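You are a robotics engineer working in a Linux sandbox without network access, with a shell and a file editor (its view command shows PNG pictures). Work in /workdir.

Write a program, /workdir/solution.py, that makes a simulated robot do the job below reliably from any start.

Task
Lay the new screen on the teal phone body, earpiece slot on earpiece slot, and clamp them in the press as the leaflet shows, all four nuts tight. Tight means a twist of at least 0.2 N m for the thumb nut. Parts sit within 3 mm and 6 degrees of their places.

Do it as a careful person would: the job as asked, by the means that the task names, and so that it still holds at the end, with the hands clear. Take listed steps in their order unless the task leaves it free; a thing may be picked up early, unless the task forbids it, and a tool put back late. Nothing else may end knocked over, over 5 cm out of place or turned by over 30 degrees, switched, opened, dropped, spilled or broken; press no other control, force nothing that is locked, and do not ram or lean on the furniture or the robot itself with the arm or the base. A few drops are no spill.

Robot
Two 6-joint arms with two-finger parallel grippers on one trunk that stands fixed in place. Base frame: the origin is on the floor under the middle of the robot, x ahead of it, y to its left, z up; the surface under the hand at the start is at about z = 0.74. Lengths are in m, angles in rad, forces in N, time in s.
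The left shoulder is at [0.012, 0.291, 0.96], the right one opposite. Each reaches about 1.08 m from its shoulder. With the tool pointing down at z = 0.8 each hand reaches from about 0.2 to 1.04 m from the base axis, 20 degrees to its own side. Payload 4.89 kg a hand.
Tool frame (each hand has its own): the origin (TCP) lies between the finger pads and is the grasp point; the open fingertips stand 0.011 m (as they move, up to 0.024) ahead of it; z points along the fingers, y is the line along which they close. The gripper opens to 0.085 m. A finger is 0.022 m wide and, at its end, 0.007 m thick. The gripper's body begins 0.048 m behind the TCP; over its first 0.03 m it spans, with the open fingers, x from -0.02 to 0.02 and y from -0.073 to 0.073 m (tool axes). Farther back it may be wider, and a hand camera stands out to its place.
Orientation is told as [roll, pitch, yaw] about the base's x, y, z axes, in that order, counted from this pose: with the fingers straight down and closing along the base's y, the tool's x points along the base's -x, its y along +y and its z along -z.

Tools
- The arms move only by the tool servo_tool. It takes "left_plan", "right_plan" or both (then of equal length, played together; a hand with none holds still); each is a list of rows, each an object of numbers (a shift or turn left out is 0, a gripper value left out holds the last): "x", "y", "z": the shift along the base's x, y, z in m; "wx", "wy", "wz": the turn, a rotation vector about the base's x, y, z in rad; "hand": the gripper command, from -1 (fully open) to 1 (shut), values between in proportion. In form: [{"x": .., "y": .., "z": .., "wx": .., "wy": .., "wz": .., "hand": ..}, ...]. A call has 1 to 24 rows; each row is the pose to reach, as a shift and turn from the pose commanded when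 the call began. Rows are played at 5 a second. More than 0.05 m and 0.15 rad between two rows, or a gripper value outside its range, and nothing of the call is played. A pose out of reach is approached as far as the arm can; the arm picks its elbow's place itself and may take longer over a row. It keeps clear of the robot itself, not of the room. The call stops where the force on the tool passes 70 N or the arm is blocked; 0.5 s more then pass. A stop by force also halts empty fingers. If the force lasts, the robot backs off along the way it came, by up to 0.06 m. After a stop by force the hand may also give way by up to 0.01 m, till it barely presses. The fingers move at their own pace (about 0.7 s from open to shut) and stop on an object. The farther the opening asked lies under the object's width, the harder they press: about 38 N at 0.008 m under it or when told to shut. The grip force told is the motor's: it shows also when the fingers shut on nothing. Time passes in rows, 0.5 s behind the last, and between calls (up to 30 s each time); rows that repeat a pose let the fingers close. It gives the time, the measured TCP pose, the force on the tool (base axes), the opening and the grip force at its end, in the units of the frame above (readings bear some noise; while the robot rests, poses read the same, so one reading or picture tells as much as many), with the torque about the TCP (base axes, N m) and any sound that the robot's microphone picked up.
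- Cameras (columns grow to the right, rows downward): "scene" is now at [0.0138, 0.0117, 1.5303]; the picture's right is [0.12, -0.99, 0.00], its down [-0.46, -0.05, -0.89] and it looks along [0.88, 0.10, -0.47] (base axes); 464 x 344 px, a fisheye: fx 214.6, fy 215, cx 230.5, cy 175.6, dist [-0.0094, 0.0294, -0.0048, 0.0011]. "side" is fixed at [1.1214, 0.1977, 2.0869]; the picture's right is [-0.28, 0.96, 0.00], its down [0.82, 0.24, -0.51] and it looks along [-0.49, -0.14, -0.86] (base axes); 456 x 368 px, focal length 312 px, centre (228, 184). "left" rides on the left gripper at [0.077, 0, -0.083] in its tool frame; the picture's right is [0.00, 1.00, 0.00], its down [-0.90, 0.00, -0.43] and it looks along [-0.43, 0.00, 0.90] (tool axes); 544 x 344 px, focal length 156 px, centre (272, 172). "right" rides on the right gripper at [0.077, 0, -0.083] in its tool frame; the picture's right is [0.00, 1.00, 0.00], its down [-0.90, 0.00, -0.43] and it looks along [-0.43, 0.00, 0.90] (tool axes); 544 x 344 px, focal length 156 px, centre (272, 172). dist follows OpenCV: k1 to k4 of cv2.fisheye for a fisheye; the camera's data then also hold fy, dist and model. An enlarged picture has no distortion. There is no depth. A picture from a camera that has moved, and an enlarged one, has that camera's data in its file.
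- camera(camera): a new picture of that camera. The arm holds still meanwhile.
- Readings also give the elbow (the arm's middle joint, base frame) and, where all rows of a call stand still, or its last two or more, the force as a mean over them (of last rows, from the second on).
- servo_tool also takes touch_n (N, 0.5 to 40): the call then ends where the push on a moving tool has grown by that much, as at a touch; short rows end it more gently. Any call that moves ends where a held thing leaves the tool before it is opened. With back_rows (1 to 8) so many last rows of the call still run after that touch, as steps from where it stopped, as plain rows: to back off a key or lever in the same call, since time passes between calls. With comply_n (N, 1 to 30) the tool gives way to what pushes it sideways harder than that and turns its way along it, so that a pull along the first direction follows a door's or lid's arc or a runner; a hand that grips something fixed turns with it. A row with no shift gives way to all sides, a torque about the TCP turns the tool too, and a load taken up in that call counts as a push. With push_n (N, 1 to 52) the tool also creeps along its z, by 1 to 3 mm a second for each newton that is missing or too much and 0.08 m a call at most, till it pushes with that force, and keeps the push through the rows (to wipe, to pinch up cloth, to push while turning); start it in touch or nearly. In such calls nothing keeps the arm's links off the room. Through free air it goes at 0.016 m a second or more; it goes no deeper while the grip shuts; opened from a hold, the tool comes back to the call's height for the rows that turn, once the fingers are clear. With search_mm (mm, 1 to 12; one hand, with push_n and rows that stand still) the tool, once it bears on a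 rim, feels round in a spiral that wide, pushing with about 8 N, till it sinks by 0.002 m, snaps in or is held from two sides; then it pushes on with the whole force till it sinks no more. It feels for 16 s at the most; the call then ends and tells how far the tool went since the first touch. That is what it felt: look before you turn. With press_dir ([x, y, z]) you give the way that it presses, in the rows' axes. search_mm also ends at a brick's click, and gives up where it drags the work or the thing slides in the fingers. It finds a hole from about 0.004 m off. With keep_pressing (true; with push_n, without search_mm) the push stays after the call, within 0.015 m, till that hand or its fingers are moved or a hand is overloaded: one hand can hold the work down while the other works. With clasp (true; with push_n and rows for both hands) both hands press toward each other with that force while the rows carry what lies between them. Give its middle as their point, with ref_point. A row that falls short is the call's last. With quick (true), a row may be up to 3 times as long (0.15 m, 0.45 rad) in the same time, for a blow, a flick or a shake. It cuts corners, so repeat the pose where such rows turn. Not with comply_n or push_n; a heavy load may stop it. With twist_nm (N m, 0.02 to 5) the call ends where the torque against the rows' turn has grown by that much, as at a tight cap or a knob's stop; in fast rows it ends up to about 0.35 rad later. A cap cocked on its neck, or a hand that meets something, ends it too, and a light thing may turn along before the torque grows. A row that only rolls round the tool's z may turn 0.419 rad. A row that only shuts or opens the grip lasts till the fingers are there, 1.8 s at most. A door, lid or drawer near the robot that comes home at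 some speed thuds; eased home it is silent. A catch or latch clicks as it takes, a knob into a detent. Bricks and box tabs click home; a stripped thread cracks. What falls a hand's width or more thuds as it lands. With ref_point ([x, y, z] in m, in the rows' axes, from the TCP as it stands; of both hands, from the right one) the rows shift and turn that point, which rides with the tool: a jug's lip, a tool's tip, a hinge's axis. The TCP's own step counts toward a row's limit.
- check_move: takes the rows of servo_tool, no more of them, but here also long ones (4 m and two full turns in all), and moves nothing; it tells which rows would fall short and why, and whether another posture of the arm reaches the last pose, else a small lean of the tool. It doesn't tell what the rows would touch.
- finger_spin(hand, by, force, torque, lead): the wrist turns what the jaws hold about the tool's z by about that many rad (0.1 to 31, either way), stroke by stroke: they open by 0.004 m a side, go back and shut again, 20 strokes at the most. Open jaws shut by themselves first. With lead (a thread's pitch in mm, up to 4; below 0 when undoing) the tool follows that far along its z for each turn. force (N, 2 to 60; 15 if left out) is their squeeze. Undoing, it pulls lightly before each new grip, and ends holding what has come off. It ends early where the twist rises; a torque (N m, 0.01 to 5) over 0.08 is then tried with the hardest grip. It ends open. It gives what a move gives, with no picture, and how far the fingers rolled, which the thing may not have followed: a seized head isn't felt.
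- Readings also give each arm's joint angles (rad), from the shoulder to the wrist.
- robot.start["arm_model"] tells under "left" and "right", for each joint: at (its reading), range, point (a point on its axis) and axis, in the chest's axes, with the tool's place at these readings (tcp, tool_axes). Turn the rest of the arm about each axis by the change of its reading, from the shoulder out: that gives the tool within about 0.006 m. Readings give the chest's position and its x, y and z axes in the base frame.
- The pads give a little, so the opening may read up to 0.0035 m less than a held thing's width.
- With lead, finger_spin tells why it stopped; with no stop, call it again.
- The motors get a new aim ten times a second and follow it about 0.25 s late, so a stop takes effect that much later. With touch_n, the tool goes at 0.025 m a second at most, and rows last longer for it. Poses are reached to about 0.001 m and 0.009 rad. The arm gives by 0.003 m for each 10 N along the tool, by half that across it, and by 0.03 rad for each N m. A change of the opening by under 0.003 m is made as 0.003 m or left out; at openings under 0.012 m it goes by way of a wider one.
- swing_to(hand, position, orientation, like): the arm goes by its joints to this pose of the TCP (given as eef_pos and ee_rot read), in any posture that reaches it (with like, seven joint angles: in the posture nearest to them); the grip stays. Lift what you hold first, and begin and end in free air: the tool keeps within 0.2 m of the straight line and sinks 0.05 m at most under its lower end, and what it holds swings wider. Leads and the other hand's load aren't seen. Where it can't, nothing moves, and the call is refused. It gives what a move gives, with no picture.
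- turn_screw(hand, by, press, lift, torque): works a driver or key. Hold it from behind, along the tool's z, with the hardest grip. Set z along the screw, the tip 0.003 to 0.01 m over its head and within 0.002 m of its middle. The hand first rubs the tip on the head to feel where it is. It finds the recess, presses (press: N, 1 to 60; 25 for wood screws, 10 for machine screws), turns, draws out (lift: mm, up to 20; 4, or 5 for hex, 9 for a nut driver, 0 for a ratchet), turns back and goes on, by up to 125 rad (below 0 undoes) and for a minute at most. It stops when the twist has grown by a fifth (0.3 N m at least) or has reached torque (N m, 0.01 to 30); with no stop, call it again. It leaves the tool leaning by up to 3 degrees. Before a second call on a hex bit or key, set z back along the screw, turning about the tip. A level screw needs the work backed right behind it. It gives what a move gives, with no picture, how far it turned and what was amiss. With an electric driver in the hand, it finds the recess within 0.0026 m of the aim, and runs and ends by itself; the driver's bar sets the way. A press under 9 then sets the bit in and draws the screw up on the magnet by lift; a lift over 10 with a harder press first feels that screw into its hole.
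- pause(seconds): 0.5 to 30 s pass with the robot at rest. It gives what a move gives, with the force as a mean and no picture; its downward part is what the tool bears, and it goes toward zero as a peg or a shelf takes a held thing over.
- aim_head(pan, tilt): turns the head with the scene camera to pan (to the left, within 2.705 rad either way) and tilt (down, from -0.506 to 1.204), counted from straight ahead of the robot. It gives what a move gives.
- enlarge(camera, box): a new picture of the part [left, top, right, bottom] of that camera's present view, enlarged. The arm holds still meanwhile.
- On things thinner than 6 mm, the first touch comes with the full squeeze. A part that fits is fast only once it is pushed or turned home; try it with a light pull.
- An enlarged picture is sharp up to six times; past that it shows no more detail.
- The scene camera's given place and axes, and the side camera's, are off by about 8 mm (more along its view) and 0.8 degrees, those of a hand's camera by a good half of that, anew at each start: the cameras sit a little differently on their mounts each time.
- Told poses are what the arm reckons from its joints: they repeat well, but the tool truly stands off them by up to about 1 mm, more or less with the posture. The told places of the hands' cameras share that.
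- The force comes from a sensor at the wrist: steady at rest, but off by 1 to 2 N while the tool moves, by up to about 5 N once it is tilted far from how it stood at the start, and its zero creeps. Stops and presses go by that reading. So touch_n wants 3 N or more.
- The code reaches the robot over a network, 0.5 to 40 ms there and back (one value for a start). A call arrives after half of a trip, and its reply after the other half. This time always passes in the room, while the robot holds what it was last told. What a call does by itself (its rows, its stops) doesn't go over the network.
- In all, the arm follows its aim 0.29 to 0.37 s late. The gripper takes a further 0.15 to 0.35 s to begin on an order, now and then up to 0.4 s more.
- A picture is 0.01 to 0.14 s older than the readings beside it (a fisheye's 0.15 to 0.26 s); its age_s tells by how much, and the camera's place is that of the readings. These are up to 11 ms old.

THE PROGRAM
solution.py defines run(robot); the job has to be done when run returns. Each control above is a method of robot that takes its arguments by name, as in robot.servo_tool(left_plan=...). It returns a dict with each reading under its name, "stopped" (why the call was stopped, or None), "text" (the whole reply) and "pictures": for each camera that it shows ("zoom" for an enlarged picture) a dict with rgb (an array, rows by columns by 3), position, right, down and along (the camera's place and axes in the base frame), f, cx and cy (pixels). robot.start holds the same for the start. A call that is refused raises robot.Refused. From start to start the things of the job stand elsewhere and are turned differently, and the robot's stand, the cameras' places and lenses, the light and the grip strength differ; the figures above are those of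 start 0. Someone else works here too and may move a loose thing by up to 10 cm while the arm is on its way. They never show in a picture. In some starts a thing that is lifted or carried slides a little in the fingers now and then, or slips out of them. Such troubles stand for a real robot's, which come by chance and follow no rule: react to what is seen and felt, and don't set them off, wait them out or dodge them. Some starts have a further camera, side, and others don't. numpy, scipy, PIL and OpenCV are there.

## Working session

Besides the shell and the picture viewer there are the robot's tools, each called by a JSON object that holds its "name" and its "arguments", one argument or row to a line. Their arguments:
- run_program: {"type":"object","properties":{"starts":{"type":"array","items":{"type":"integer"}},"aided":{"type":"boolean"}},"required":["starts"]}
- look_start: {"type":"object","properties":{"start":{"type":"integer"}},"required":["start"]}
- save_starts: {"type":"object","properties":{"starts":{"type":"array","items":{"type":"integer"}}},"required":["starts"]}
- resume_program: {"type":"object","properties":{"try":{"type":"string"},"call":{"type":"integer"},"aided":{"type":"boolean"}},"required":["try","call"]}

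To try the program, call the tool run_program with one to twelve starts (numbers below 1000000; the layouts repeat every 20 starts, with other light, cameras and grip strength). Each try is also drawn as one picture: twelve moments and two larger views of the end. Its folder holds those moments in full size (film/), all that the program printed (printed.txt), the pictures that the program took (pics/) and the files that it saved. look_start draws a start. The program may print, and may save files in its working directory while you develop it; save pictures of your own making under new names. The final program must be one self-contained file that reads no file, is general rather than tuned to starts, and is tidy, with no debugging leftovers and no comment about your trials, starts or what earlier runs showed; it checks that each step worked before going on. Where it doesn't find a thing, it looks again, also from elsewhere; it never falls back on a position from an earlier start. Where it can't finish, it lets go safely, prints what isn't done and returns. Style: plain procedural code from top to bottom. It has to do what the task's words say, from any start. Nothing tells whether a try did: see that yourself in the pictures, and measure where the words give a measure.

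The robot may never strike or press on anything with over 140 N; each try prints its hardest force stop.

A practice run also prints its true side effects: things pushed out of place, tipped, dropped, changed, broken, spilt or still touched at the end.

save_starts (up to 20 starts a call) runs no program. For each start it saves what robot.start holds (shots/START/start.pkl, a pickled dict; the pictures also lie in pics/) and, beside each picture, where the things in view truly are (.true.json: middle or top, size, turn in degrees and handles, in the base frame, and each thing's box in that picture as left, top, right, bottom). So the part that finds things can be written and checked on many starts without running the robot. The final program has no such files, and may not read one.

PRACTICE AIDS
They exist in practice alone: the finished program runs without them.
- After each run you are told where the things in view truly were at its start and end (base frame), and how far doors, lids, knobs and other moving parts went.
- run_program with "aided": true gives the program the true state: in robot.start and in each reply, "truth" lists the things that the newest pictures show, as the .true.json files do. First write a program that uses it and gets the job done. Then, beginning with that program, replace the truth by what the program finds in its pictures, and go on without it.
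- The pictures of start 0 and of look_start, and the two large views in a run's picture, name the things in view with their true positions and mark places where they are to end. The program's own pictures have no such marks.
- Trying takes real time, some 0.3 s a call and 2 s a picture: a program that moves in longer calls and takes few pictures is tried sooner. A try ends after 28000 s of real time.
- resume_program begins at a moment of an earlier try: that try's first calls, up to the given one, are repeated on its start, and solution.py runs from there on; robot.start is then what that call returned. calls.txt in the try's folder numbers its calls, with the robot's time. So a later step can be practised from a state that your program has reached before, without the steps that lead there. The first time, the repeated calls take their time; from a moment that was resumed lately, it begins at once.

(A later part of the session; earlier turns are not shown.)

{"name": "run_program", "arguments": {
  "starts": [100,101,104,107,108,114],
  "aided": true
}}

```text
start 100: the program ran to its end; ended at 863 s after 592 calls; force stops 0; side effects: none; picture: runs/025_start100/film.png
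truly, at the start (base frame, m): press base middle [0.85, -0.183, 0.766], turned -82.0 degrees; silicone bed middle [0.74, 0.017, 0.758], turned -86.0 degrees; bare phone body middle [0.83, 0.024, 0.76], turned -86.0 degrees; new screen middle [0.92, 0.031, 0.757], turned -86.0 degrees; soft pad middle [0.81, -0.379, 0.758], turned -93.0 degrees; pressure plate middle [0.9, -0.385, 0.759], turned -93.0 degrees; clamp bar middle [0.656, -0.36, 0.744], turned 170.0 degrees; clamp bar middle [0.717, -0.416, 0.744], turned 7.0 degrees; stop sleeve middle [0.713, -0.121, 0.751], turned -172.0 degrees; stop sleeve middle [0.656, -0.13, 0.751], turned -125.0 degrees; stop sleeve middle [0.679, -0.252, 0.751], turned 78.0 degrees; thumb nut middle [0.653, -0.032, 0.747], turned -108.0 degrees; thumb nut middle [0.998, -0.219, 0.747], turned 161.0 degrees; thumb nut middle [0.699, -0.168, 0.747], turned -17.0 degrees; thumb nut middle [0.736, -0.244, 0.747], turned -5.0 degrees; slim plug middle [0.658, 0.159, 0.743], turned 90.0 degrees
truly, at the end (base frame, m): press base middle [0.85, -0.183, 0.766], turned -82.0 degrees; silicone bed middle [0.851, -0.183, 0.756], turned 98.0 degrees; bare phone body middle [0.85, -0.183, 0.762], turned -83.0 degrees; new screen middle [0.85, -0.182, 0.765], turned -83.0 degrees; soft pad middle [0.85, -0.183, 0.768], turned -83.0 degrees; pressure plate middle [0.851, -0.184, 0.773], turned -83.0 degrees; clamp bar middle [0.856, -0.223, 0.781], turned -83.0 degrees; clamp bar middle [0.795, -0.278, 0.749], turned 59.0 degrees; stop sleeve middle [0.899, -0.217, 0.765], turned -149.0 degrees; stop sleeve middle [0.812, -0.229, 0.765], turned -62.0 degrees; stop sleeve middle [0.801, -0.149, 0.765], turned 78.0 degrees; stop sleeve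 middle [0.889, -0.137, 0.765], turned -116.0 degrees; thumb nut middle [0.653, -0.032, 0.747], turned -108.0 degrees; thumb nut middle [0.998, -0.219, 0.747], turned 161.0 degrees; thumb nut middle [0.699, -0.168, 0.747], turned -17.0 degrees; thumb nut middle [0.736, -0.244, 0.747], turned -5.0 degrees
TROUBLE test limit
Not done: test limit. Still to be fitted: bar, nut.

start 101: the program ran to its end; ended at 1025 s after 652 calls; force stops 0; side effects: none; picture: runs/025_start101/film.png
truly, at the start (base frame, m): press base middle [0.724, -0.181, 0.766], turned -97.0 degrees; silicone bed middle [0.66, 0.009, 0.758], turned -93.0 degrees; bare phone body middle [0.75, 0.004, 0.76], turned -93.0 degrees; new screen middle [0.84, -0.001, 0.757], turned -93.0 degrees; soft pad middle [0.759, -0.409, 0.758], turned -93.0 degrees; pressure plate middle [0.849, -0.414, 0.759], turned -93.0 degrees; clamp bar middle [0.679, -0.463, 0.744], turned -3.0 degrees; clamp bar middle [0.557, -0.367, 0.744], turned 13.0 degrees; stop sleeve middle [0.576, 0.017, 0.751], turned 122.0 degrees; stop sleeve middle [0.616, -0.387, 0.751], turned 171.0 degrees; stop sleeve middle [0.625, -0.109, 0.751], turned -7.0 degrees; stop sleeve middle [0.853, -0.281, 0.751], turned -28.0 degrees; thumb nut middle [0.583, -0.09, 0.747], turned -2.0 degrees; thumb nut middle [0.661, -0.32, 0.747], turned -177.0 degrees; thumb nut middle [0.604, -0.151, 0.747], turned 74.0 degrees; thumb nut middle [0.592, -0.264, 0.747], turned -4.0 degrees
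truly, at the end (base frame, m): press base middle [0.724, -0.182, 0.766], turned -97.0 degrees; silicone bed middle [0.724, -0.182, 0.756], turned -97.0 degrees; bare phone body middle [0.723, -0.182, 0.762], turned -97.0 degrees; new screen middle [0.724, -0.182, 0.765], turned -97.0 degrees; soft pad middle [0.723, -0.182, 0.768], turned -97.0 degrees; pressure plate middle [0.724, -0.182, 0.773], turned -97.0 degrees; clamp bar middle [0.728, -0.141, 0.781], turned 83.0 degrees; clamp bar middle [0.718, -0.221, 0.781], turned -97.0 degrees; stop sleeve middle [0.772, -0.147, 0.765], turned 92.0 degrees; stop sleeve middle [0.675, -0.217, 0.765], turned 142.0 degrees; stop sleeve middle [0.684, -0.137, 0.765], turned -66.0 degrees; stop sleeve middle [0.762, -0.227, 0.765], turned -25.0 degrees; thumb nut middle [0.772, -0.147, 0.797], turned 62.0 degrees; thumb nut middle [0.685, -0.137, 0.797], turned 171.0 degrees; thumb nut middle [0.763, -0.227, 0.797], turned -79.0 degrees; thumb nut middle [0.675, -0.216, 0.797], turned 111.0 degrees
Done: the screen is clamped and all four nuts are tight.

start 104: the program ran to its end; ended at 600 s after 386 calls; force stops 0; side effects: none; picture: runs/025_start104/film.png
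truly, at the start (base frame, m): press base middle [0.89, -0.294, 0.766], turned -101.0 degrees; silicone bed middle [0.762, -0.054, 0.758], turned -100.0 degrees; bare phone body middle [0.85, -0.07, 0.76], turned -100.0 degrees; new screen middle [0.939, -0.086, 0.757], turned -100.0 degrees; soft pad middle [0.835, -0.486, 0.758], turned -118.0 degrees; pressure plate middle [0.914, -0.529, 0.759], turned -118.0 degrees; clamp bar middle [0.68, -0.467, 0.744], turned -6.0 degrees; clamp bar middle [0.637, -0.455, 0.744], turned 2.0 degrees; stop sleeve middle [0.728, -0.392, 0.751], turned 14.0 degrees; stop sleeve middle [0.749, -0.309, 0.751], turned -90.0 degrees; stop sleeve middle [0.692, -0.21, 0.751], turned -150.0 degrees; stop sleeve middle [0.731, -0.431, 0.751], turned -13.0 degrees; thumb nut middle [0.769, -0.254, 0.747], turned 76.0 degrees; thumb nut middle [0.665, -0.106, 0.747], turned 55.0 degrees; thumb nut middle [0.672, -0.287, 0.747], turned 80.0 degrees; thumb nut middle [0.682, -0.6, 0.747], turned -64.0 degrees
truly, at the end (base frame, m): press base middle [0.89, -0.294, 0.766], turned -101.0 degrees; silicone bed middle [0.89, -0.294, 0.756], turned -101.0 degrees; bare phone body middle [0.89, -0.294, 0.762], turned -101.0 degrees; new screen middle [0.89, -0.294, 0.765], turned -101.0 degrees; soft pad middle [0.89, -0.294, 0.768], turned -101.0 degrees; pressure plate middle [0.89, -0.293, 0.773], turned -102.0 degrees; clamp bar middle [0.68, -0.467, 0.744], turned -6.0 degrees; clamp bar middle [0.637, -0.455, 0.744], turned 2.0 degrees; stop sleeve middle [0.855, -0.245, 0.765], turned 15.0 degrees; stop sleeve middle [0.925, -0.342, 0.765], turned -100.0 degrees; stop sleeve middle [0.87, -0.249, 0.788], turned 179.0 degrees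; stop sleeve middle [0.838, -0.324, 0.765], turned -42.0 degrees; thumb nut middle [0.769, -0.254, 0.747], turned 76.0 degrees; thumb nut middle [0.665, -0.106, 0.747], turned 55.0 degrees; thumb nut middle [0.672, -0.287, 0.747], turned 80.0 degrees; thumb nut middle [0.682, -0.6, 0.747], turned -64.0 degrees
TROUBLE test limit
Not done: test limit. Still to be fitted: sleeve, bar, nut.

start 107: the program ran to its end; ended at 1006 s after 637 calls; force stops 0; side effects: none; picture: runs/025_start107/film.png
truly, at the start (base frame, m): press base middle [0.752, -0.169, 0.766], turned -89.0 degrees; silicone bed middle [0.645, 0.028, 0.758], turned -95.0 degrees; bare phone body middle [0.735, 0.02, 0.76], turned -95.0 degrees; new screen middle [0.824, 0.013, 0.757], turned -95.0 degrees; soft pad middle [0.712, -0.38, 0.758], turned -90.0 degrees; pressure plate middle [0.802, -0.38, 0.759], turned -90.0 degrees; clamp bar middle [0.568, -0.419, 0.744], turned 11.0 degrees; clamp bar middle [0.644, -0.44, 0.744], turned -177.0 degrees; stop sleeve middle [0.658, -0.277, 0.751], turned -76.0 degrees; stop sleeve middle [0.883, -0.211, 0.751], turned -151.0 degrees; stop sleeve middle [0.589, -0.305, 0.751], turned 46.0 degrees; stop sleeve middle [0.87, -0.399, 0.751], turned 129.0 degrees; thumb nut middle [0.565, 0.043, 0.747], turned -38.0 degrees; thumb nut middle [0.552, -0.062, 0.747], turned -10.0 degrees; thumb nut middle [0.531, -0.31, 0.747], turned 156.0 degrees; thumb nut middle [0.573, -0.204, 0.747], turned -19.0 degrees
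truly, at the end (base frame, m): press base middle [0.75, -0.168, 0.766], turned -88.0 degrees; silicone bed middle [0.75, -0.168, 0.756], turned -88.0 degrees; bare phone body middle [0.75, -0.168, 0.762], turned -88.0 degrees; new screen middle [0.75, -0.168, 0.765], turned -88.0 degrees; soft pad middle [0.75, -0.168, 0.768], turned 92.0 degrees; pressure plate middle [0.75, -0.168, 0.773], turned 92.0 degrees; clamp bar middle [0.749, -0.129, 0.781], turned -88.0 degrees; clamp bar middle [0.752, -0.208, 0.781], turned 92.0 degrees; stop sleeve middle [0.704, -0.13, 0.765], turned -48.0 degrees; stop sleeve middle [0.795, -0.206, 0.765], turned -162.0 degrees; stop sleeve middle [0.707, -0.21, 0.765], turned 56.0 degrees; stop sleeve middle [0.793, -0.127, 0.765], turned 127.0 degrees; thumb nut middle [0.792, -0.127, 0.797], turned 147.0 degrees; thumb nut middle [0.704, -0.13, 0.797], turned -80.0 degrees; thumb nut middle [0.707, -0.21, 0.797], turned 145.0 degrees; thumb nut middle [0.795, -0.206, 0.797], turned -170.0 degrees
Done: the screen is clamped and all four nuts are tight.

start 108: the program ran to its end; ended at 795 s after 513 calls; force stops 0; side effects: none; picture: runs/025_start108/film.png
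truly, at the start (base frame, m): press base middle [0.73, -0.164, 0.766], turned -97.0 degrees; silicone bed middle [0.57, 0.015, 0.758], turned -90.0 degrees; bare phone body middle [0.66, 0.015, 0.76], turned -90.0 degrees; new screen middle [0.75, 0.015, 0.757], turned -90.0 degrees; soft pad middle [0.659, -0.387, 0.758], turned -91.0 degrees; pressure plate middle [0.749, -0.388, 0.759], turned -91.0 degrees; clamp bar middle [0.556, -0.492, 0.744], turned -40.0 degrees; clamp bar middle [0.83, -0.36, 0.744], turned -3.0 degrees; stop sleeve middle [0.695, 0.136, 0.751], turned -3.0 degrees; stop sleeve middle [0.825, -0.054, 0.751], turned 179.0 degrees; stop sleeve middle [0.597, -0.262, 0.751], turned -96.0 degrees; stop sleeve middle [0.594, -0.148, 0.751], turned -98.0 degrees; thumb nut middle [0.571, -0.197, 0.747], turned -106.0 degrees; thumb nut middle [0.517, -0.3, 0.747], turned 97.0 degrees; thumb nut middle [0.613, -0.094, 0.747], turned -158.0 degrees; thumb nut middle [0.495, 0.012, 0.747], turned 123.0 degrees
truly, at the end (base frame, m): press base middle [0.729, -0.165, 0.766], turned -97.0 degrees; silicone bed middle [0.729, -0.165, 0.756], turned -98.0 degrees; bare phone body middle [0.729, -0.165, 0.762], turned -98.0 degrees; new screen middle [0.729, -0.165, 0.765], turned -98.0 degrees; soft pad middle [0.728, -0.165, 0.768], turned 83.0 degrees; pressure plate middle [0.729, -0.164, 0.773], turned 83.0 degrees; clamp bar middle [0.734, -0.125, 0.781], turned 83.0 degrees; clamp bar middle [0.723, -0.203, 0.781], turned 83.0 degrees; stop sleeve middle [0.777, -0.131, 0.765], turned -36.0 degrees; stop sleeve middle [0.691, -0.12, 0.765], turned -28.0 degrees; stop sleeve middle [0.679, -0.199, 0.765], turned -103.0 degrees; stop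 sleeve middle [0.768, -0.21, 0.765], turned -116.0 degrees; thumb nut middle [0.69, -0.119, 0.797], turned 53.0 degrees; thumb nut middle [0.68, -0.199, 0.798], turned -74.0 degrees; thumb nut middle [0.767, -0.21, 0.797], turned 16.0 degrees; thumb nut middle [0.67, -0.077, 0.75], turned 127.0 degrees
TROUBLE test limit
Not done: test limit. Still to be fitted: nut.

start 114: the program ran to its end; ended at 602 s after 367 calls; force stops 0; side effects: none; picture: runs/025_start114/film.png
truly, at the start (base frame, m): press base middle [0.768, -0.286, 0.766], turned -86.0 degrees; silicone bed middle [0.61, -0.081, 0.758], turned -86.0 degrees; bare phone body middle [0.7, -0.075, 0.76], turned -86.0 degrees; new screen middle [0.79, -0.069, 0.757], turned -86.0 degrees; soft pad middle [0.716, -0.518, 0.758], turned -98.0 degrees; pressure plate middle [0.805, -0.531, 0.759], turned -98.0 degrees; clamp bar middle [0.574, -0.443, 0.744], turned -4.0 degrees; clamp bar middle [0.637, -0.457, 0.744], turned -4.0 degrees; stop sleeve middle [0.614, -0.373, 0.751], turned 73.0 degrees; stop sleeve middle [0.859, -0.38, 0.751], turned 10.0 degrees; stop sleeve middle [0.568, -0.241, 0.751], turned 147.0 degrees; thumb nut middle [0.645, -0.218, 0.747], turned 139.0 degrees; thumb nut middle [0.62, -0.576, 0.747], turned 74.0 degrees; thumb nut middle [0.53, -0.115, 0.747], turned -157.0 degrees; thumb nut middle [0.555, -0.59, 0.747], turned 6.0 degrees; slim plug middle [0.558, 0.058, 0.743], turned 90.0 degrees
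truly, at the end (base frame, m): press base middle [0.768, -0.286, 0.766], turned -86.0 degrees; silicone bed middle [0.767, -0.285, 0.756], turned 94.0 degrees; bare phone body middle [0.768, -0.286, 0.762], turned -86.0 degrees; new screen middle [0.768, -0.286, 0.765], turned -86.0 degrees; soft pad middle [0.768, -0.286, 0.768], turned -86.0 degrees; pressure plate middle [0.768, -0.286, 0.773], turned 94.0 degrees; clamp bar middle [0.574, -0.443, 0.744], turned -4.0 degrees; clamp bar middle [0.637, -0.457, 0.744], turned -4.0 degrees; stop sleeve middle [0.814, -0.323, 0.765], turned -65.0 degrees; stop sleeve middle [0.721, -0.249, 0.765], turned 66.0 degrees; stop sleeve middle [0.789, -0.312, 0.783], turned 53.0 degrees; stop sleeve middle [0.726, -0.328, 0.765], turned 154.0 degrees; thumb nut middle [0.645, -0.218, 0.747], turned 139.0 degrees; thumb nut middle [0.62, -0.576, 0.747], turned 74.0 degrees; thumb nut middle [0.53, -0.115, 0.747], turned -157.0 degrees; thumb nut middle [0.555, -0.59, 0.747], turned 6.0 degrees
TROUBLE test limit
Not done: test limit. Still to be fitted: sleeve, bar, nut.
```

```bash
cd /workdir && ls && wc -l src/*.py && cat build.sh && ls runs 2>/dev/null | tail -20; cat dev/lg.sh dev/drops.sh
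```

```text
__pycache__
build.sh
dev
m1.png
m2.png
m_scene.png
pics
runs
shots
solution.py
src
src_v1
src_v2
start0
summ.py
  190 src/a_head.py
  312 src/b_vision.py
  236 src/c_room.py
  125 src/d_motion.py
  203 src/e_survey.py
  169 src/f_locate.py
  378 src/g_handle.py
   54 src/z_debug.py
 1667 total
#!/bin/bash
cd /workdir
if [ "$1" = final ]; then cat src/[a-y]_*.py | grep -v '^ *note(' > solution.py
else cat src/[a-z]_*.py > solution.py
  if [ -n "$1" ]; then python3 - "$@" <<'P'
import sys
s=open('solution.py').read()
open('solution.py','w').write(s.replace('#OPTIONS\n','\n'.join(sys.argv[2:])+'\n'+open(sys.argv[1]).read()))
P
  fi
fi
python3 -m py_compile solution.py && wc -l solution.py
021_start69
022_start62
023_start60
023_start63
023_start65
023_start68
023_start69
023_start71
024_start82
024_start83
024_start86
024_start89
024_start92
024_start97
025_start100
025_start101
025_start104
025_start107
025_start108
025_start114
#!/bin/bash
grep -v "\] fit \|follow_base True\|\] gripped\|find_wall\|feel_table True\|\] label\|calibrate True" /workdir/runs/$1*/log.txt | sed 's/; the commanded pose[^|[]*//; s/, tilt: [^]]*\]//; s/stopped in row//; s/(right hand)//; s/the twist at the wrist rose to the torque asked for/TWIST/g; s/it sank and bears again, or is held from two sides/SANK/g' | cut -c1-${2:-170}
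#!/bin/bash
for r in /workdir/runs/$1*; do echo == ${r##*/}; /workdir/dev/lg.sh ${r##*/} 190 | grep "TRUTH\|PLACED\|blocked\|missed\|left the\|False\|push\|NO ROOM\|TROUBLE\|lying" | sed 's/| w.*//; s/ t[0-9]*\]/]/' | awk '/PLACED/{printf "%s%s%s ", $1,"+",$3; nl=1; next} {if(nl)print ""; nl=0; print}' | head -${2:-30}; echo; done
```

```bash
cd /workdir && cat src/a_head.py src/b_vision.py
```

```text
"""Lay a new screen on a phone body and clamp both in the screen press.

The right arm does the work and finds everything with its hand camera.
A pose is a 4 x 4 matrix. A part's origin is the middle of its underside and
its x runs along its length, toward the earpiece on the body and the screen.
The hand's origin is the TCP; its z points up the wrist, its fingers close
along its y, and its camera stands out along its -x.
"""
from itertools import product

import cv2
import numpy as np
from scipy import fft, ndimage
from scipy.optimize import least_squares
from scipy.spatial.transform import Rotation

# Length, width and height of the parts.
SIZE = {
    "base": (0.160, 0.116, 0.014),
    "bed": (0.124, 0.059, 0.004),
    "body": (0.124, 0.059, 0.007),
    "screen": (0.121, 0.056, 0.002),
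    "pad": (0.124, 0.059, 0.004),
    "plate": (0.124, 0.059, 0.006),
    "sleeve": (0.016, 0.016, 0.023),
    "bar": (0.110, 0.018, 0.008),
    "nut": (0.026, 0.026, 0.014),
}
LAYERS = ("bed", "body", "screen", "pad", "plate")
BORE = {"sleeve": 0.0035, "nut": 0.0033}
BEVEL = {"screen": 0.0002, "plate": 0.0005, "bar": 0.0002, "nut": 0.00025}
RIM_HEIGHT = {"sleeve": 0.023, "nut": 0.008}
COLLAR_RADIUS = 0.0068
STUDS = ((0.040, 0.0445), (-0.040, -0.0445), (0.040, -0.0445), (-0.040, 0.0445))
PINS = ((0.056, 0.0326), (0.056, -0.0326), (-0.056, 0.0326), (-0.056, -0.0326), (0.0652, 0.0), (-0.0652, 0.0))
STUD_TOP, PIN_TOP = 0.053, 0.036
PITCH_MM = 1.0
SLOT = 0.0532
BOARD_HEIGHT, REST_HEIGHT = 0.008, 0.016

# The leaflet's steps: the places of each part on the base, as x, y, z and yaw.
SEATS = {
    "bed": [(0.0, 0.0, 0.014, 0.0)],
    "body": [(0.0, 0.0, 0.018, 0.0)],
    "screen": [(0.0, 0.0, 0.0243, 0.0)],
    "pad": [(0.0, 0.0, 0.0263, 0.0)],
    "plate": [(0.0, 0.0, 0.0303, 0.0)],
    "sleeve": [(x, y, 0.014, 0.0) for x, y in STUDS],
    "bar": [(x, 0.0, 0.037, np.pi / 2) for x, _ in STUDS[:2]],
    "nut": [(x, y, 0.045, 0.0) for x, y in STUDS],
}
STACK_TOP = 0.037

# The twist that a nut is tightened to, and the least that counts as tight (N m).
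TWIST_WANTED, TWIST_NEEDED = 0.32, 0.24

# How far the fingertips stay above a part's underside. They are rounded, so
# they have to reach below the thin parts, which overhang their rests.
GRIP_HEIGHT = {"bed": -0.0025, "body": 0.0, "screen": -0.0035, "pad": -0.0025, "plate": -0.001,
               "sleeve": 0.012, "bar": 0.001, "nut": 0.003}

# Ranges of log(red / green), log(blue / green) and log brightness, after a
# white balance on the green mat.
COLOUR = {
    "mat": ((-0.30, -0.11), (-0.29, -0.11), (-0.9, 0.5)),
    "wood": ((0.10, 0.55), (-0.45, -0.15), (-1.0, 0.5)),
    "paper": ((-0.08, 0.12), (-0.15, 0.08), (-0.1, 2.0)),
    "orange": ((0.12, 0.50), (-1.20, -0.35), (-0.3, 2.0)),
    "base": ((-0.40, -0.07), (0.06, 0.36), (-1.2, 0.6)),
    "bed": ((0.50, 1.40), (-0.45, 0.10), (-1.6, 0.6)),
    "body": ((-1.20, -0.22), (-0.12, 0.20), (-1.6, 0.6)),
    "screen": ((-0.32, 0.08), (-0.06, 0.30), (-3.5, -0.15)),
    "pad": ((-0.12, 0.32), (-1.50, -0.50), (-0.6, 2.0)),
    "plate": ((-0.14, 0.08), (-0.09, 0.14), (-0.15, 2.0)),
    "sleeve": ((-0.08, 0.10), (-0.14, 0.08), (0.0, 2.0)),
    "sleeve's side": ((-0.10, 0.10), (-0.14, 0.08), (-0.6, 2.0)),
    "bar": ((-0.20, 0.12), (-0.07, 0.20), (-3.5, -0.15)),
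    "nut": ((-0.12, 0.42), (-1.50, -0.40), (-0.5, 2.0)),
    "nut in glare": ((-0.14, 0.13), (-0.70, -0.10), (0.40, 2.0)),
    "grey": ((-0.17, 0.12), (-0.15, 0.14), (-2.5, 2.0)),
}

# The colour just inside a part's outline, where it is not the part's own.
RIM_COLOUR = {"body": "plate", "plate": "grey", "sleeve": "grey"}

# Mixes of red, green and blue that are higher on a part than around it.
CONTRAST = {"base": (0.0, -1.5, 1.5), "bed": (1.0, -1.0, 0.0), "pad": (0.5, 0.5, -1.0),
            "body": (0.6, 0.6, 0.6), "screen": (-0.6, -0.6, -0.6)}

# The right arm: first joint, link lengths and offsets.
SHOULDER = np.array([0.06, -0.42, 0.96])
ARM_LENGTH, ARM_OFFSET, WRIST_LINK, HAND_LENGTH = 0.817, 0.134, 0.1, 0.242
WIDEST = 0.085
LEANS = np.radians((0, -8, 8, -16, 16, -24, 24, -32, 32, -40, 40, -48, 48))

# The robot with its last reply, and what the program has learnt about the bench.
arm = {}
bench = {}


class Trouble(Exception):
    """A step that could not be done."""


# ---------------------------------------------------------------- geometry

def pose(position, rotation=(0.0, 0.0, 0.0)):
    """Pose from a position and a rotation vector."""
    matrix = np.eye(4)
    matrix[:3, :3] = Rotation.from_rotvec(rotation).as_matrix()
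    matrix[:3, 3] = position
    return matrix


def flat_pose(x, y, z, yaw=0.0):
    return pose((x, y, z), (0.0, 0.0, yaw))


def hand_pose(position, angles=(0.0, 0.0, 0.0)):
    """Pose from a position and roll, pitch and yaw."""
    return pose(position, Rotation.from_euler("xyz", angles).as_rotvec())


def angles_of(matrix):
    return Rotation.from_matrix(matrix[:3, :3]).as_euler("xyz")


def raised(matrix, by):
    return pose((0.0, 0.0, by)) @ matrix


def backed(hand, by):
    """The hand drawn back to a pose so much higher, square to the line along which it closes."""
    way = (0, 0, 1) - hand[2, 1] * hand[:3, 1]
    return pose(by * way / way[2]) @ hand


def tilt_of(matrix):
    return np.arccos(np.clip(matrix[2, 2], -1, 1))


def apply(matrix, points):
    return np.asarray(points, float) @ matrix[:3, :3].T + matrix[:3, 3]


def inverse(matrix):
    return np.linalg.inv(matrix)


def yaw_of(matrix):
    return np.arctan2(matrix[1, 0], matrix[0, 0])


def level(matrix):
    return flat_pose(*matrix[:3, 3], yaw_of(matrix))


def wrap(angle, period=2 * np.pi):
    return (angle + period / 2) % period - period / 2


def apart(a, b):
    """Level distance between two poses."""
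    return np.linalg.norm(a[:2, 3] - b[:2, 3])


def middle_of(kind, place):
    return apply(place, (0, 0, SIZE[kind][2] / 2))


def is_tumbled(kind, place):
    """Whether this is a round part that doesn't stand upright."""
    return kind in BORE and tilt_of(place) > 0.12


def footing(kind, place):
    """A level pose under a part's middle. A tumbled one touches it, and leans toward its x."""
    if not is_tumbled(kind, place):
        return level(place)
    _, width, height = SIZE[kind]
    ends = apply(place, [(0, 0, height), (0, 0, height - RIM_HEIGHT[kind])])[:, 2]
    lowest = min(place[2, 3], ends.min() - np.sin(tilt_of(place)) * width / 2)
    return flat_pose(*middle_of(kind, place)[:2], lowest, np.arctan2(place[1, 2], place[0, 2]))


def fingertip(opening):
    """How far the fingertips stand ahead of the TCP at this opening."""
    return np.sqrt(0.06 ** 2 - (opening / 2 - 0.0055) ** 2) - 0.0359


# ------------------------------------------------------------------ vision

def told_camera(picture):
    matrix = pose(picture["position"])
    matrix[:3, :3] = np.column_stack([picture[k] for k in ("right", "down", "along")])
    return matrix


def true_camera(view, mount=None):
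    mount = bench["mount"] if mount is None else mount
    return view["camera"] @ pose(mount[:3], mount[3:])


def project(view, points, mount=None):
    local = apply(inverse(true_camera(view, mount)), points)
    return local[..., :2] / np.maximum(local[..., 2:], 1e-3) * view["f"] + view["centre"]


def make_view(picture, hand, opening):
    return {"rgb": cv2.GaussianBlur(picture["rgb"].astype(np.float32), (0, 0), 0.7),
            "camera": hand @ arm["camera"], "hand": hand, "opening": opening,
            "f": picture["f"], "centre": np.array([picture["cx"], picture["cy"]]) - 0.5}


def sample(view, pixels):
    pixels = np.clip(pixels, -9, 9999).astype(np.float32)
    return cv2.remap(view["rgb"], pixels[..., 0], pixels[..., 1], cv2.INTER_LINEAR,
                     borderMode=cv2.BORDER_REPLICATE)


def visible(view, points, margin=0.001, covers=()):
    """Which points are in the picture and behind neither the gripper nor a covering part."""
    pixels = project(view, points)
    height, width = view["rgb"].shape[:2]
    seen = np.all((pixels > 3) & (pixels < (width - 4, height - 4)), axis=-1)
    camera = true_camera(view)[:3, 3]
    eye = apply(inverse(view["hand"]), camera)
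    ray = apply(inverse(view["hand"]), points) - eye
    for side in (-0.012, 0.0, 0.012):
        share = (side - eye[0]) / np.maximum(ray[..., 0], 1e-6)
        out = np.abs(eye[1] + share * ray[..., 1]) - view["opening"] / 2
        up = fingertip(view["opening"]) + eye[2] + share * ray[..., 2]
        finger = (up > -margin) & (out > -margin) & (out < 0.009 + margin + 0.6 * up)
        seen &= ~((share < 1) & (finger | (up > 0.04)))
    for kind, place in covers:
        half = np.array(SIZE[kind]) / 2
        eye = apply(inverse(place), camera)
        ray = apply(inverse(place), points) - eye + 1e-9
        low, high = (((0, 0, half[2]) + sign * (half + margin) - eye) / ray for sign in (-1, 1))
        enters, leaves = np.minimum(low, high).max(axis=-1), np.maximum(low, high).min(axis=-1)
        seen &= (enters > leaves) | (enters > 0.97)
    return seen


def tones(rgb):
    logs = np.log(rgb + 4.0)
    red, green, blue = logs[..., 0], logs[..., 1], logs[..., 2]
    return np.stack([red - green, blue - green, green], axis=-1) - bench["white"]


def likeness(tone, colour):
    """How well each tone fits a colour, from 0 to 1."""
    low, high = np.array(COLOUR[colour]).T
    inside = np.minimum(tone - low, high - tone) / (0.06, 0.06, 0.3)
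    like = np.clip(inside + 0.5, 0, 1).min(axis=-1).astype(np.float32)
    return np.maximum(like, likeness(tone, "nut in glare")) if colour == "nut" else like


def balance_white(view):
    """Take the colour cast and the brightness from the green mat."""
    tone = (tones(view["rgb"]) + bench["white"]).reshape(-1, 3)
    green = tone[(tone[:, 0] < -0.1) & (tone[:, 1] < -0.06) & (tone[:, 2] > 3.7)]
    if len(green) < 500:
        return False
    bench["white"] = np.median(green, axis=0) + (0.2, 0.2, 0.0)
    return True


def plan_view(view, middle, half, z, step):
    """The picture laid onto a level plane: points, tones and what is seen."""
    xs = np.arange(-half[0], half[0], step) + middle[0]
    ys = np.arange(-half[1], half[1], step) + middle[1]
    points = np.stack(np.broadcast_arrays(xs[:, None], ys[None, :], z), axis=-1)
    return points, tones(sample(view, project(view, points))), visible(view, points, 0.003)


def patches(kind, x, y, tumbled=False):
    """A part's looks from above, as (mask, colour, weight) over part coordinates."""
    length, width, _ = SIZE[kind]
    radius = np.hypot(x, y)
    if tumbled:
        colour = "sleeve's side" if kind == "sleeve" else kind
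        return [(radius < 0.007, colour, 0.6), (radius < 0.012, colour, 0.5),
                ((radius > 0.017) & (radius < 0.021), colour, -1.0)]
    if kind in BORE:
        ring = (radius > BORE[kind] + 0.0008) & (radius < width / 2 - 0.0008)
        around = (radius > width / 2 + 0.0015) & (radius < width / 2 + 0.005)
        return [(ring, kind, 1.0), (around, kind, -0.8), (radius < 0.002, kind, -0.35)]
    edge = np.maximum(np.abs(x) - length / 2, np.abs(y) - width / 2)
    if kind == "body":
        battery = (np.abs(x + 0.008) < 0.024) & (np.abs(y) < 0.017)
        chip = (np.abs(x - 0.035) < 0.007) & (np.abs(y - 0.011) < 0.007)
        frame = (edge < -0.006) & (np.abs(x + 0.008) > 0.032) & ~chip
        return [(battery, "screen", 0.35), (chip, "orange", 0.35), (frame, "plate", 0.45),
                (battery, "plate", -0.3), (frame, "screen", -0.3), (battery, "orange", -0.4),
                (edge < 0, "wood", -0.4)]
    ends = np.abs(x) > length / 2
    around = (edge > 0.002) & (edge < 0.007)
    return [(edge < -0.001, kind, 1.0), (around & ends, kind, -0.5), (around & ~ends, kind, -0.6)]


def face_height(kind, tumbled):
    """Height of the plane that a part's looks from above are counted in."""
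    return SIZE[kind][2] - (RIM_HEIGHT[kind] / 2 if tumbled else 0.0)


def coloured(view, kind, place):
    """The share of a part's top that has its colour."""
    tumbled = is_tumbled(kind, place)
    x, y = np.meshgrid(np.linspace(-0.5, 0.5, 30) * SIZE[kind][0], np.linspace(-0.5, 0.5, 15) * SIZE[kind][1])
    points = apply(place, np.stack([x, y, 0 * x + face_height(kind, tumbled)], axis=-1))
    mask, colour, _ = patches(kind, x, y, tumbled)[0]
    return likeness(tones(sample(view, project(view, points))), colour)[mask].mean()


def detect(view, kind, middle, half, floor, tumbled=False):
    """Places where a level part, or a tumbled one, may lie on this floor, as (score, pose), best first."""
    length, width, _ = SIZE[kind]
    step = 0.001 if kind in BORE else 0.002 if width < 0.03 else 0.003
    cells = int(max(np.hypot(length, width) / 2 + 0.008, 0.022) / step)
    points, tone, seen = plan_view(view, middle, np.add(half, cells * step), floor + face_height(kind, tumbled), step)
    x, y = np.mgrid[cells:-cells - 1:-1, cells:-cells - 1:-1] * step
    shape = [fft.next_fast_len(n, True) for n in seen.shape]
    spectra = {colour: fft.rfft2(likeness(tone, colour) * seen, shape)
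               for _, colour, _ in patches(kind, x, y, tumbled)}
    spectra["unseen"] = fft.rfft2((~seen).astype(np.float32), shape)
    points = points[cells:-cells, cells:-cells]
    yaws = [0.0] if kind in BORE else np.radians(np.arange(0, 360 if kind == "body" else 180, 5))
    scores = []
    for yaw in yaws:
        kernels = {colour: np.zeros(x.shape, np.float32) for colour in spectra}
        along, across = x * np.cos(yaw) + y * np.sin(yaw), y * np.cos(yaw) - x * np.sin(yaw)
        for mask, colour, weight in patches(kind, along, across, tumbled):
            kernels[colour] += weight * mask / mask.sum()
            kernels["unseen"] += 0.5 * min(weight, 0) * mask / mask.sum()
        total = sum(spectra[colour] * fft.rfft2(kernels[colour], shape) for colour in spectra)
        scores.append(fft.irfft2(total, shape)[2 * cells:seen.shape[0], 2 * cells:seen.shape[1]])
    scores = np.array(scores)
    best, found = scores.max(axis=0), []
    while best.max() > 0.35 and len(found) < 12:
        i, j = np.unravel_index(best.argmax(), best.shape)
        found.append((best[i, j], flat_pose(*points[i, j, :2], floor, yaws[scores[:, i, j].argmax()])))
        local = np.abs(apply(inverse(found[-1][1]), points))
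        best[(local[..., 0] < 0.7 * length + 0.006) & (local[..., 1] < 0.7 * width + 0.004)] = 0
    return found


def circle(x, radius, z, count):
    """Points on a circle with their normals and tangents; a negative radius makes it a hole."""
    turn = np.linspace(0, 2 * np.pi, count, endpoint=False)
    out = np.column_stack([np.cos(turn), np.sin(turn), 0 * turn])
    return np.hstack([out * radius + (x, 0, z), out, np.cross((0, 0, 1), out)])


def rectangle(x, length, width, z, corner, sign=1):
    """Points on a rectangle's sides with their normals and tangents; sign -1 makes it a hole."""
    rim = []
    for axis, (extent, span) in enumerate(((length, width), (width, length))):
        for side in (-1, 1):
            for offset in np.linspace(corner - span / 2, span / 2 - corner, max(12, int(span / 0.003))):
                if span > 2 * corner:
                    rim.append(np.r_[np.roll([side * extent / 2, offset], axis) + (x, 0), z,
                                     np.roll([side * sign, 0], axis), 0, np.roll([0, 1], axis), 0])
    return np.array(rim)


def facing(rim, eye):
    """How squarely the wall under each point of a rim faces the eye, from -1 to 1."""
    return np.sum((eye - rim[:, :3]) * rim[:, 3:6], axis=1) / np.linalg.norm(eye - rim[:, :3], axis=1)


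def drum(radius, low, high, eye):
    """The edges of an upright cylinder as seen from this point, on any side of it."""
    ray = eye - (0, 0, (low + high) / 2)
    up, head_on = 1 if ray[2] > 0 else -1, abs(ray[2]) / np.linalg.norm(ray)
    face, foot = (circle(0, radius, z, 40) for z in (high, low)[::up])
    toward = facing(face, eye)
    face[:, 5], foot[:, 5] = -up * np.sign(toward), -up
    rim = [face[(toward < 0) | (head_on > 0.5)], foot[toward > 0.3]]
    for side, z in product((-1, 1), np.arange(low + 0.001, high, 0.0015)) if head_on < 0.65 else ():
        out = side * np.cross((0, 0, 1), ray) / np.hypot(*ray[:2])
        rim.append(np.r_[radius * out + (0, 0, z), out, 0, 0, 1])
    return np.vstack(rim)


def not_behind(rim, radius, low, high, eye):
    """The points of a rim that such a cylinder doesn't hide."""
    rays = (eye - rim[:, :3]) / np.linalg.norm(eye - rim[:, :3], axis=1, keepdims=True)
    way = rim[:, None, :3] + np.arange(0, 0.03, 0.001)[:, None] * rays[:, None]
    inside = (np.hypot(way[..., 0], way[..., 1]) < radius) & (way[..., 2] > low) & (way[..., 2] < high)
    return rim[~inside.any(axis=1)]


def round_outline(kind, eye):
    """The edges of a sleeve, or of a nut with the collar under its head."""
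    height = SIZE[kind][2]
    barrel = SIZE[kind][1] / 2 - BEVEL.get(kind, 0.0), height - RIM_HEIGHT[kind], height
    rim = [drum(*barrel, eye)]
    if kind == "nut":
        collar = COLLAR_RADIUS, 0.0, barrel[1]
        end = not_behind(drum(*collar, eye), *barrel, eye)
        rim = [not_behind(rim[0], *collar, eye), end[end[:, 2] < barrel[1]]]
    if abs(eye[2]) > 0.5 * np.linalg.norm(eye):
        rim.append(circle(0, -BORE[kind], height * (eye[2] > 0), 20))
    return np.vstack(rim)


def outline(kind, place, eye):
    """Points on the edges by which a part is told, their normals and their tangents, in its own frame."""
    length, width, height = SIZE[kind] - np.array([2, 2, 0]) * BEVEL.get(kind, 0.0)
    eye = apply(inverse(place), eye)
    if kind in BORE:
        return np.hsplit(round_outline(kind, eye), 3)
    rim = rectangle(0, length, width, height, 0.006 if kind in LAYERS else 0.002)
    toward = facing(rim, eye)
    if kind == "body":
        rim = np.vstack([rectangle(0, 0.1128, 0.0488, height, 0.002),
                         rectangle(-0.0081, 0.054, 0.0384, height, 0.002, -1)])
    elif kind == "bar":
        rim = np.vstack([rim[toward < 0.03]] + [circle(x, -0.0037, height, 20) for x in (-0.0445, 0.0445)])
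    elif kind == "base":
        rim = rim[toward < 0.2]
        rim[:, 2] -= 0.0008
    elif kind != "plate":
        rim[toward > 0, 2] = 0.0
    if kind == "screen":
        rim = np.vstack([rim, rectangle(SLOT, 0.0036, 0.0165, height, 0.003, -1)])
    return np.hsplit(rim, 3)


def find_edges(view, kind, place, reach, covers=()):
    """Edges within reach of a part's outline: model points, pixels, normals, scales."""
    eye = true_camera(view)[:3, 3]
    points, normals, tangents = outline(kind, place, eye)
    keep = visible(view, apply(place, points), covers=covers)
    points, normals, tangents = points[keep], normals[keep], tangents[keep]
    if not len(points):
        return points, np.zeros((0, 2)), np.zeros((0, 2)), np.zeros(0)
    pixels = project(view, apply(place, points))
    along = project(view, apply(place, points + 1e-4 * tangents)) - pixels
    along /= np.linalg.norm(along, axis=1, keepdims=True)
    out = along[:, ::-1] * (1, -1)
    outward = np.sum((project(view, apply(place, points + 1e-4 * normals)) - pixels) * out, axis=1)
    out *= np.sign(outward)[:, None]
    scale = view["f"] / apply(inverse(true_camera(view)), apply(place, points))[:, 2]
    window = np.clip(reach * scale, 1.5, 50)[:, None]
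    steps = np.arange(-int(window.max() + 4) * 2, int(window.max() + 4) * 2 + 1) * 0.5
    line = pixels[:, None] + steps[None, :, None] * out[:, None]
    rgb = np.mean([sample(view, line + k * along[:, None]) for k in (-1.5, 0, 1.5)], axis=0)
    drop = np.roll(rgb, 1, axis=1) - np.roll(rgb, -1, axis=1)
    drop /= np.exp([bench["white"][0], 0.0, bench["white"][1]])
    slope = drop @ CONTRAST[kind] if kind in CONTRAST else np.linalg.norm(drop, axis=2)
    slope = np.maximum(slope, 0)
    before, after = np.roll(slope, 1, axis=1), np.roll(slope, -1, axis=1)
    like = likeness(tones(rgb), RIM_COLOUR.get(kind, kind))
    inside = np.maximum(np.roll(like, 3, axis=1), np.roll(like, 5, axis=1))
    outside = np.roll(like, -5, axis=1)
    score = slope / (slope + 12) * (0.15 * (kind != "plate") + inside) * (1 - 0.4 * outside)
    score *= (slope >= before) & (slope > after) & (slope > 3) & (np.abs(steps) < window)
    score *= np.exp(-0.7 * (steps / window) ** 2)
    rows, best = np.arange(len(points)), score.argmax(axis=1)
    left, peak, right = before[rows, best], slope[rows, best], after[rows, best]
    shift = steps[best] + 0.25 * (left - right) / np.minimum(left - 2 * peak + right, -1e-6)
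    good = score[rows, best] > 0.06
    return points[good], (pixels + shift[:, None] * out)[good], out[good], scale[good]


def edge_errors(view, place, edges, mount=None):
    """Distances, in mm, between an outline and the edges found for it."""
    points, pixels, out, scale = edges
    return np.sum((project(view, apply(place, points), mount) - pixels) * out, axis=1) / scale * 1000


def fit(views, kind, place, slack, reach=0.004, covers=()):
    """Refine a part's pose on the edges in one or more pictures.

    slack is how far it may be off along and about its own axes. Returns the pose
    and the share of the visible outline that has an edge right on it.
    """
    slack = np.array(slack, float)
    free = np.flatnonzero(slack)

    def moved(values):
        change = np.zeros(6)
        change[free] = values * slack[free]
        return place @ pose(change[:3], change[3:])

    def errors(values):
        return np.concatenate([edge_errors(view, moved(values), edge) for view, edge in zip(views, edges)])

    values = np.zeros(len(free))
    for window in (reach, reach / 2, 0.001, 0.0006):
        edges = [find_edges(view, kind, moved(values), window, covers) for view in views]
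        scales = np.concatenate([edge[3] for edge in edges])
        if len(scales) < 12:
            return place, 0.0
        values = least_squares(lambda v: np.r_[errors(v) / (window * 200), v], values, loss="cauchy", xtol=1e-4).x
    fitted, expected = moved(values), 0
    for view in views:
        points = outline(kind, fitted, true_camera(view)[:3, 3])[0]
        expected += max(visible(view, apply(fitted, points), covers=covers).sum(), 0.4 * len(points))
    return fitted, np.sum(np.abs(errors(values)) < np.maximum(0.45, 600 / scales)) / expected
```

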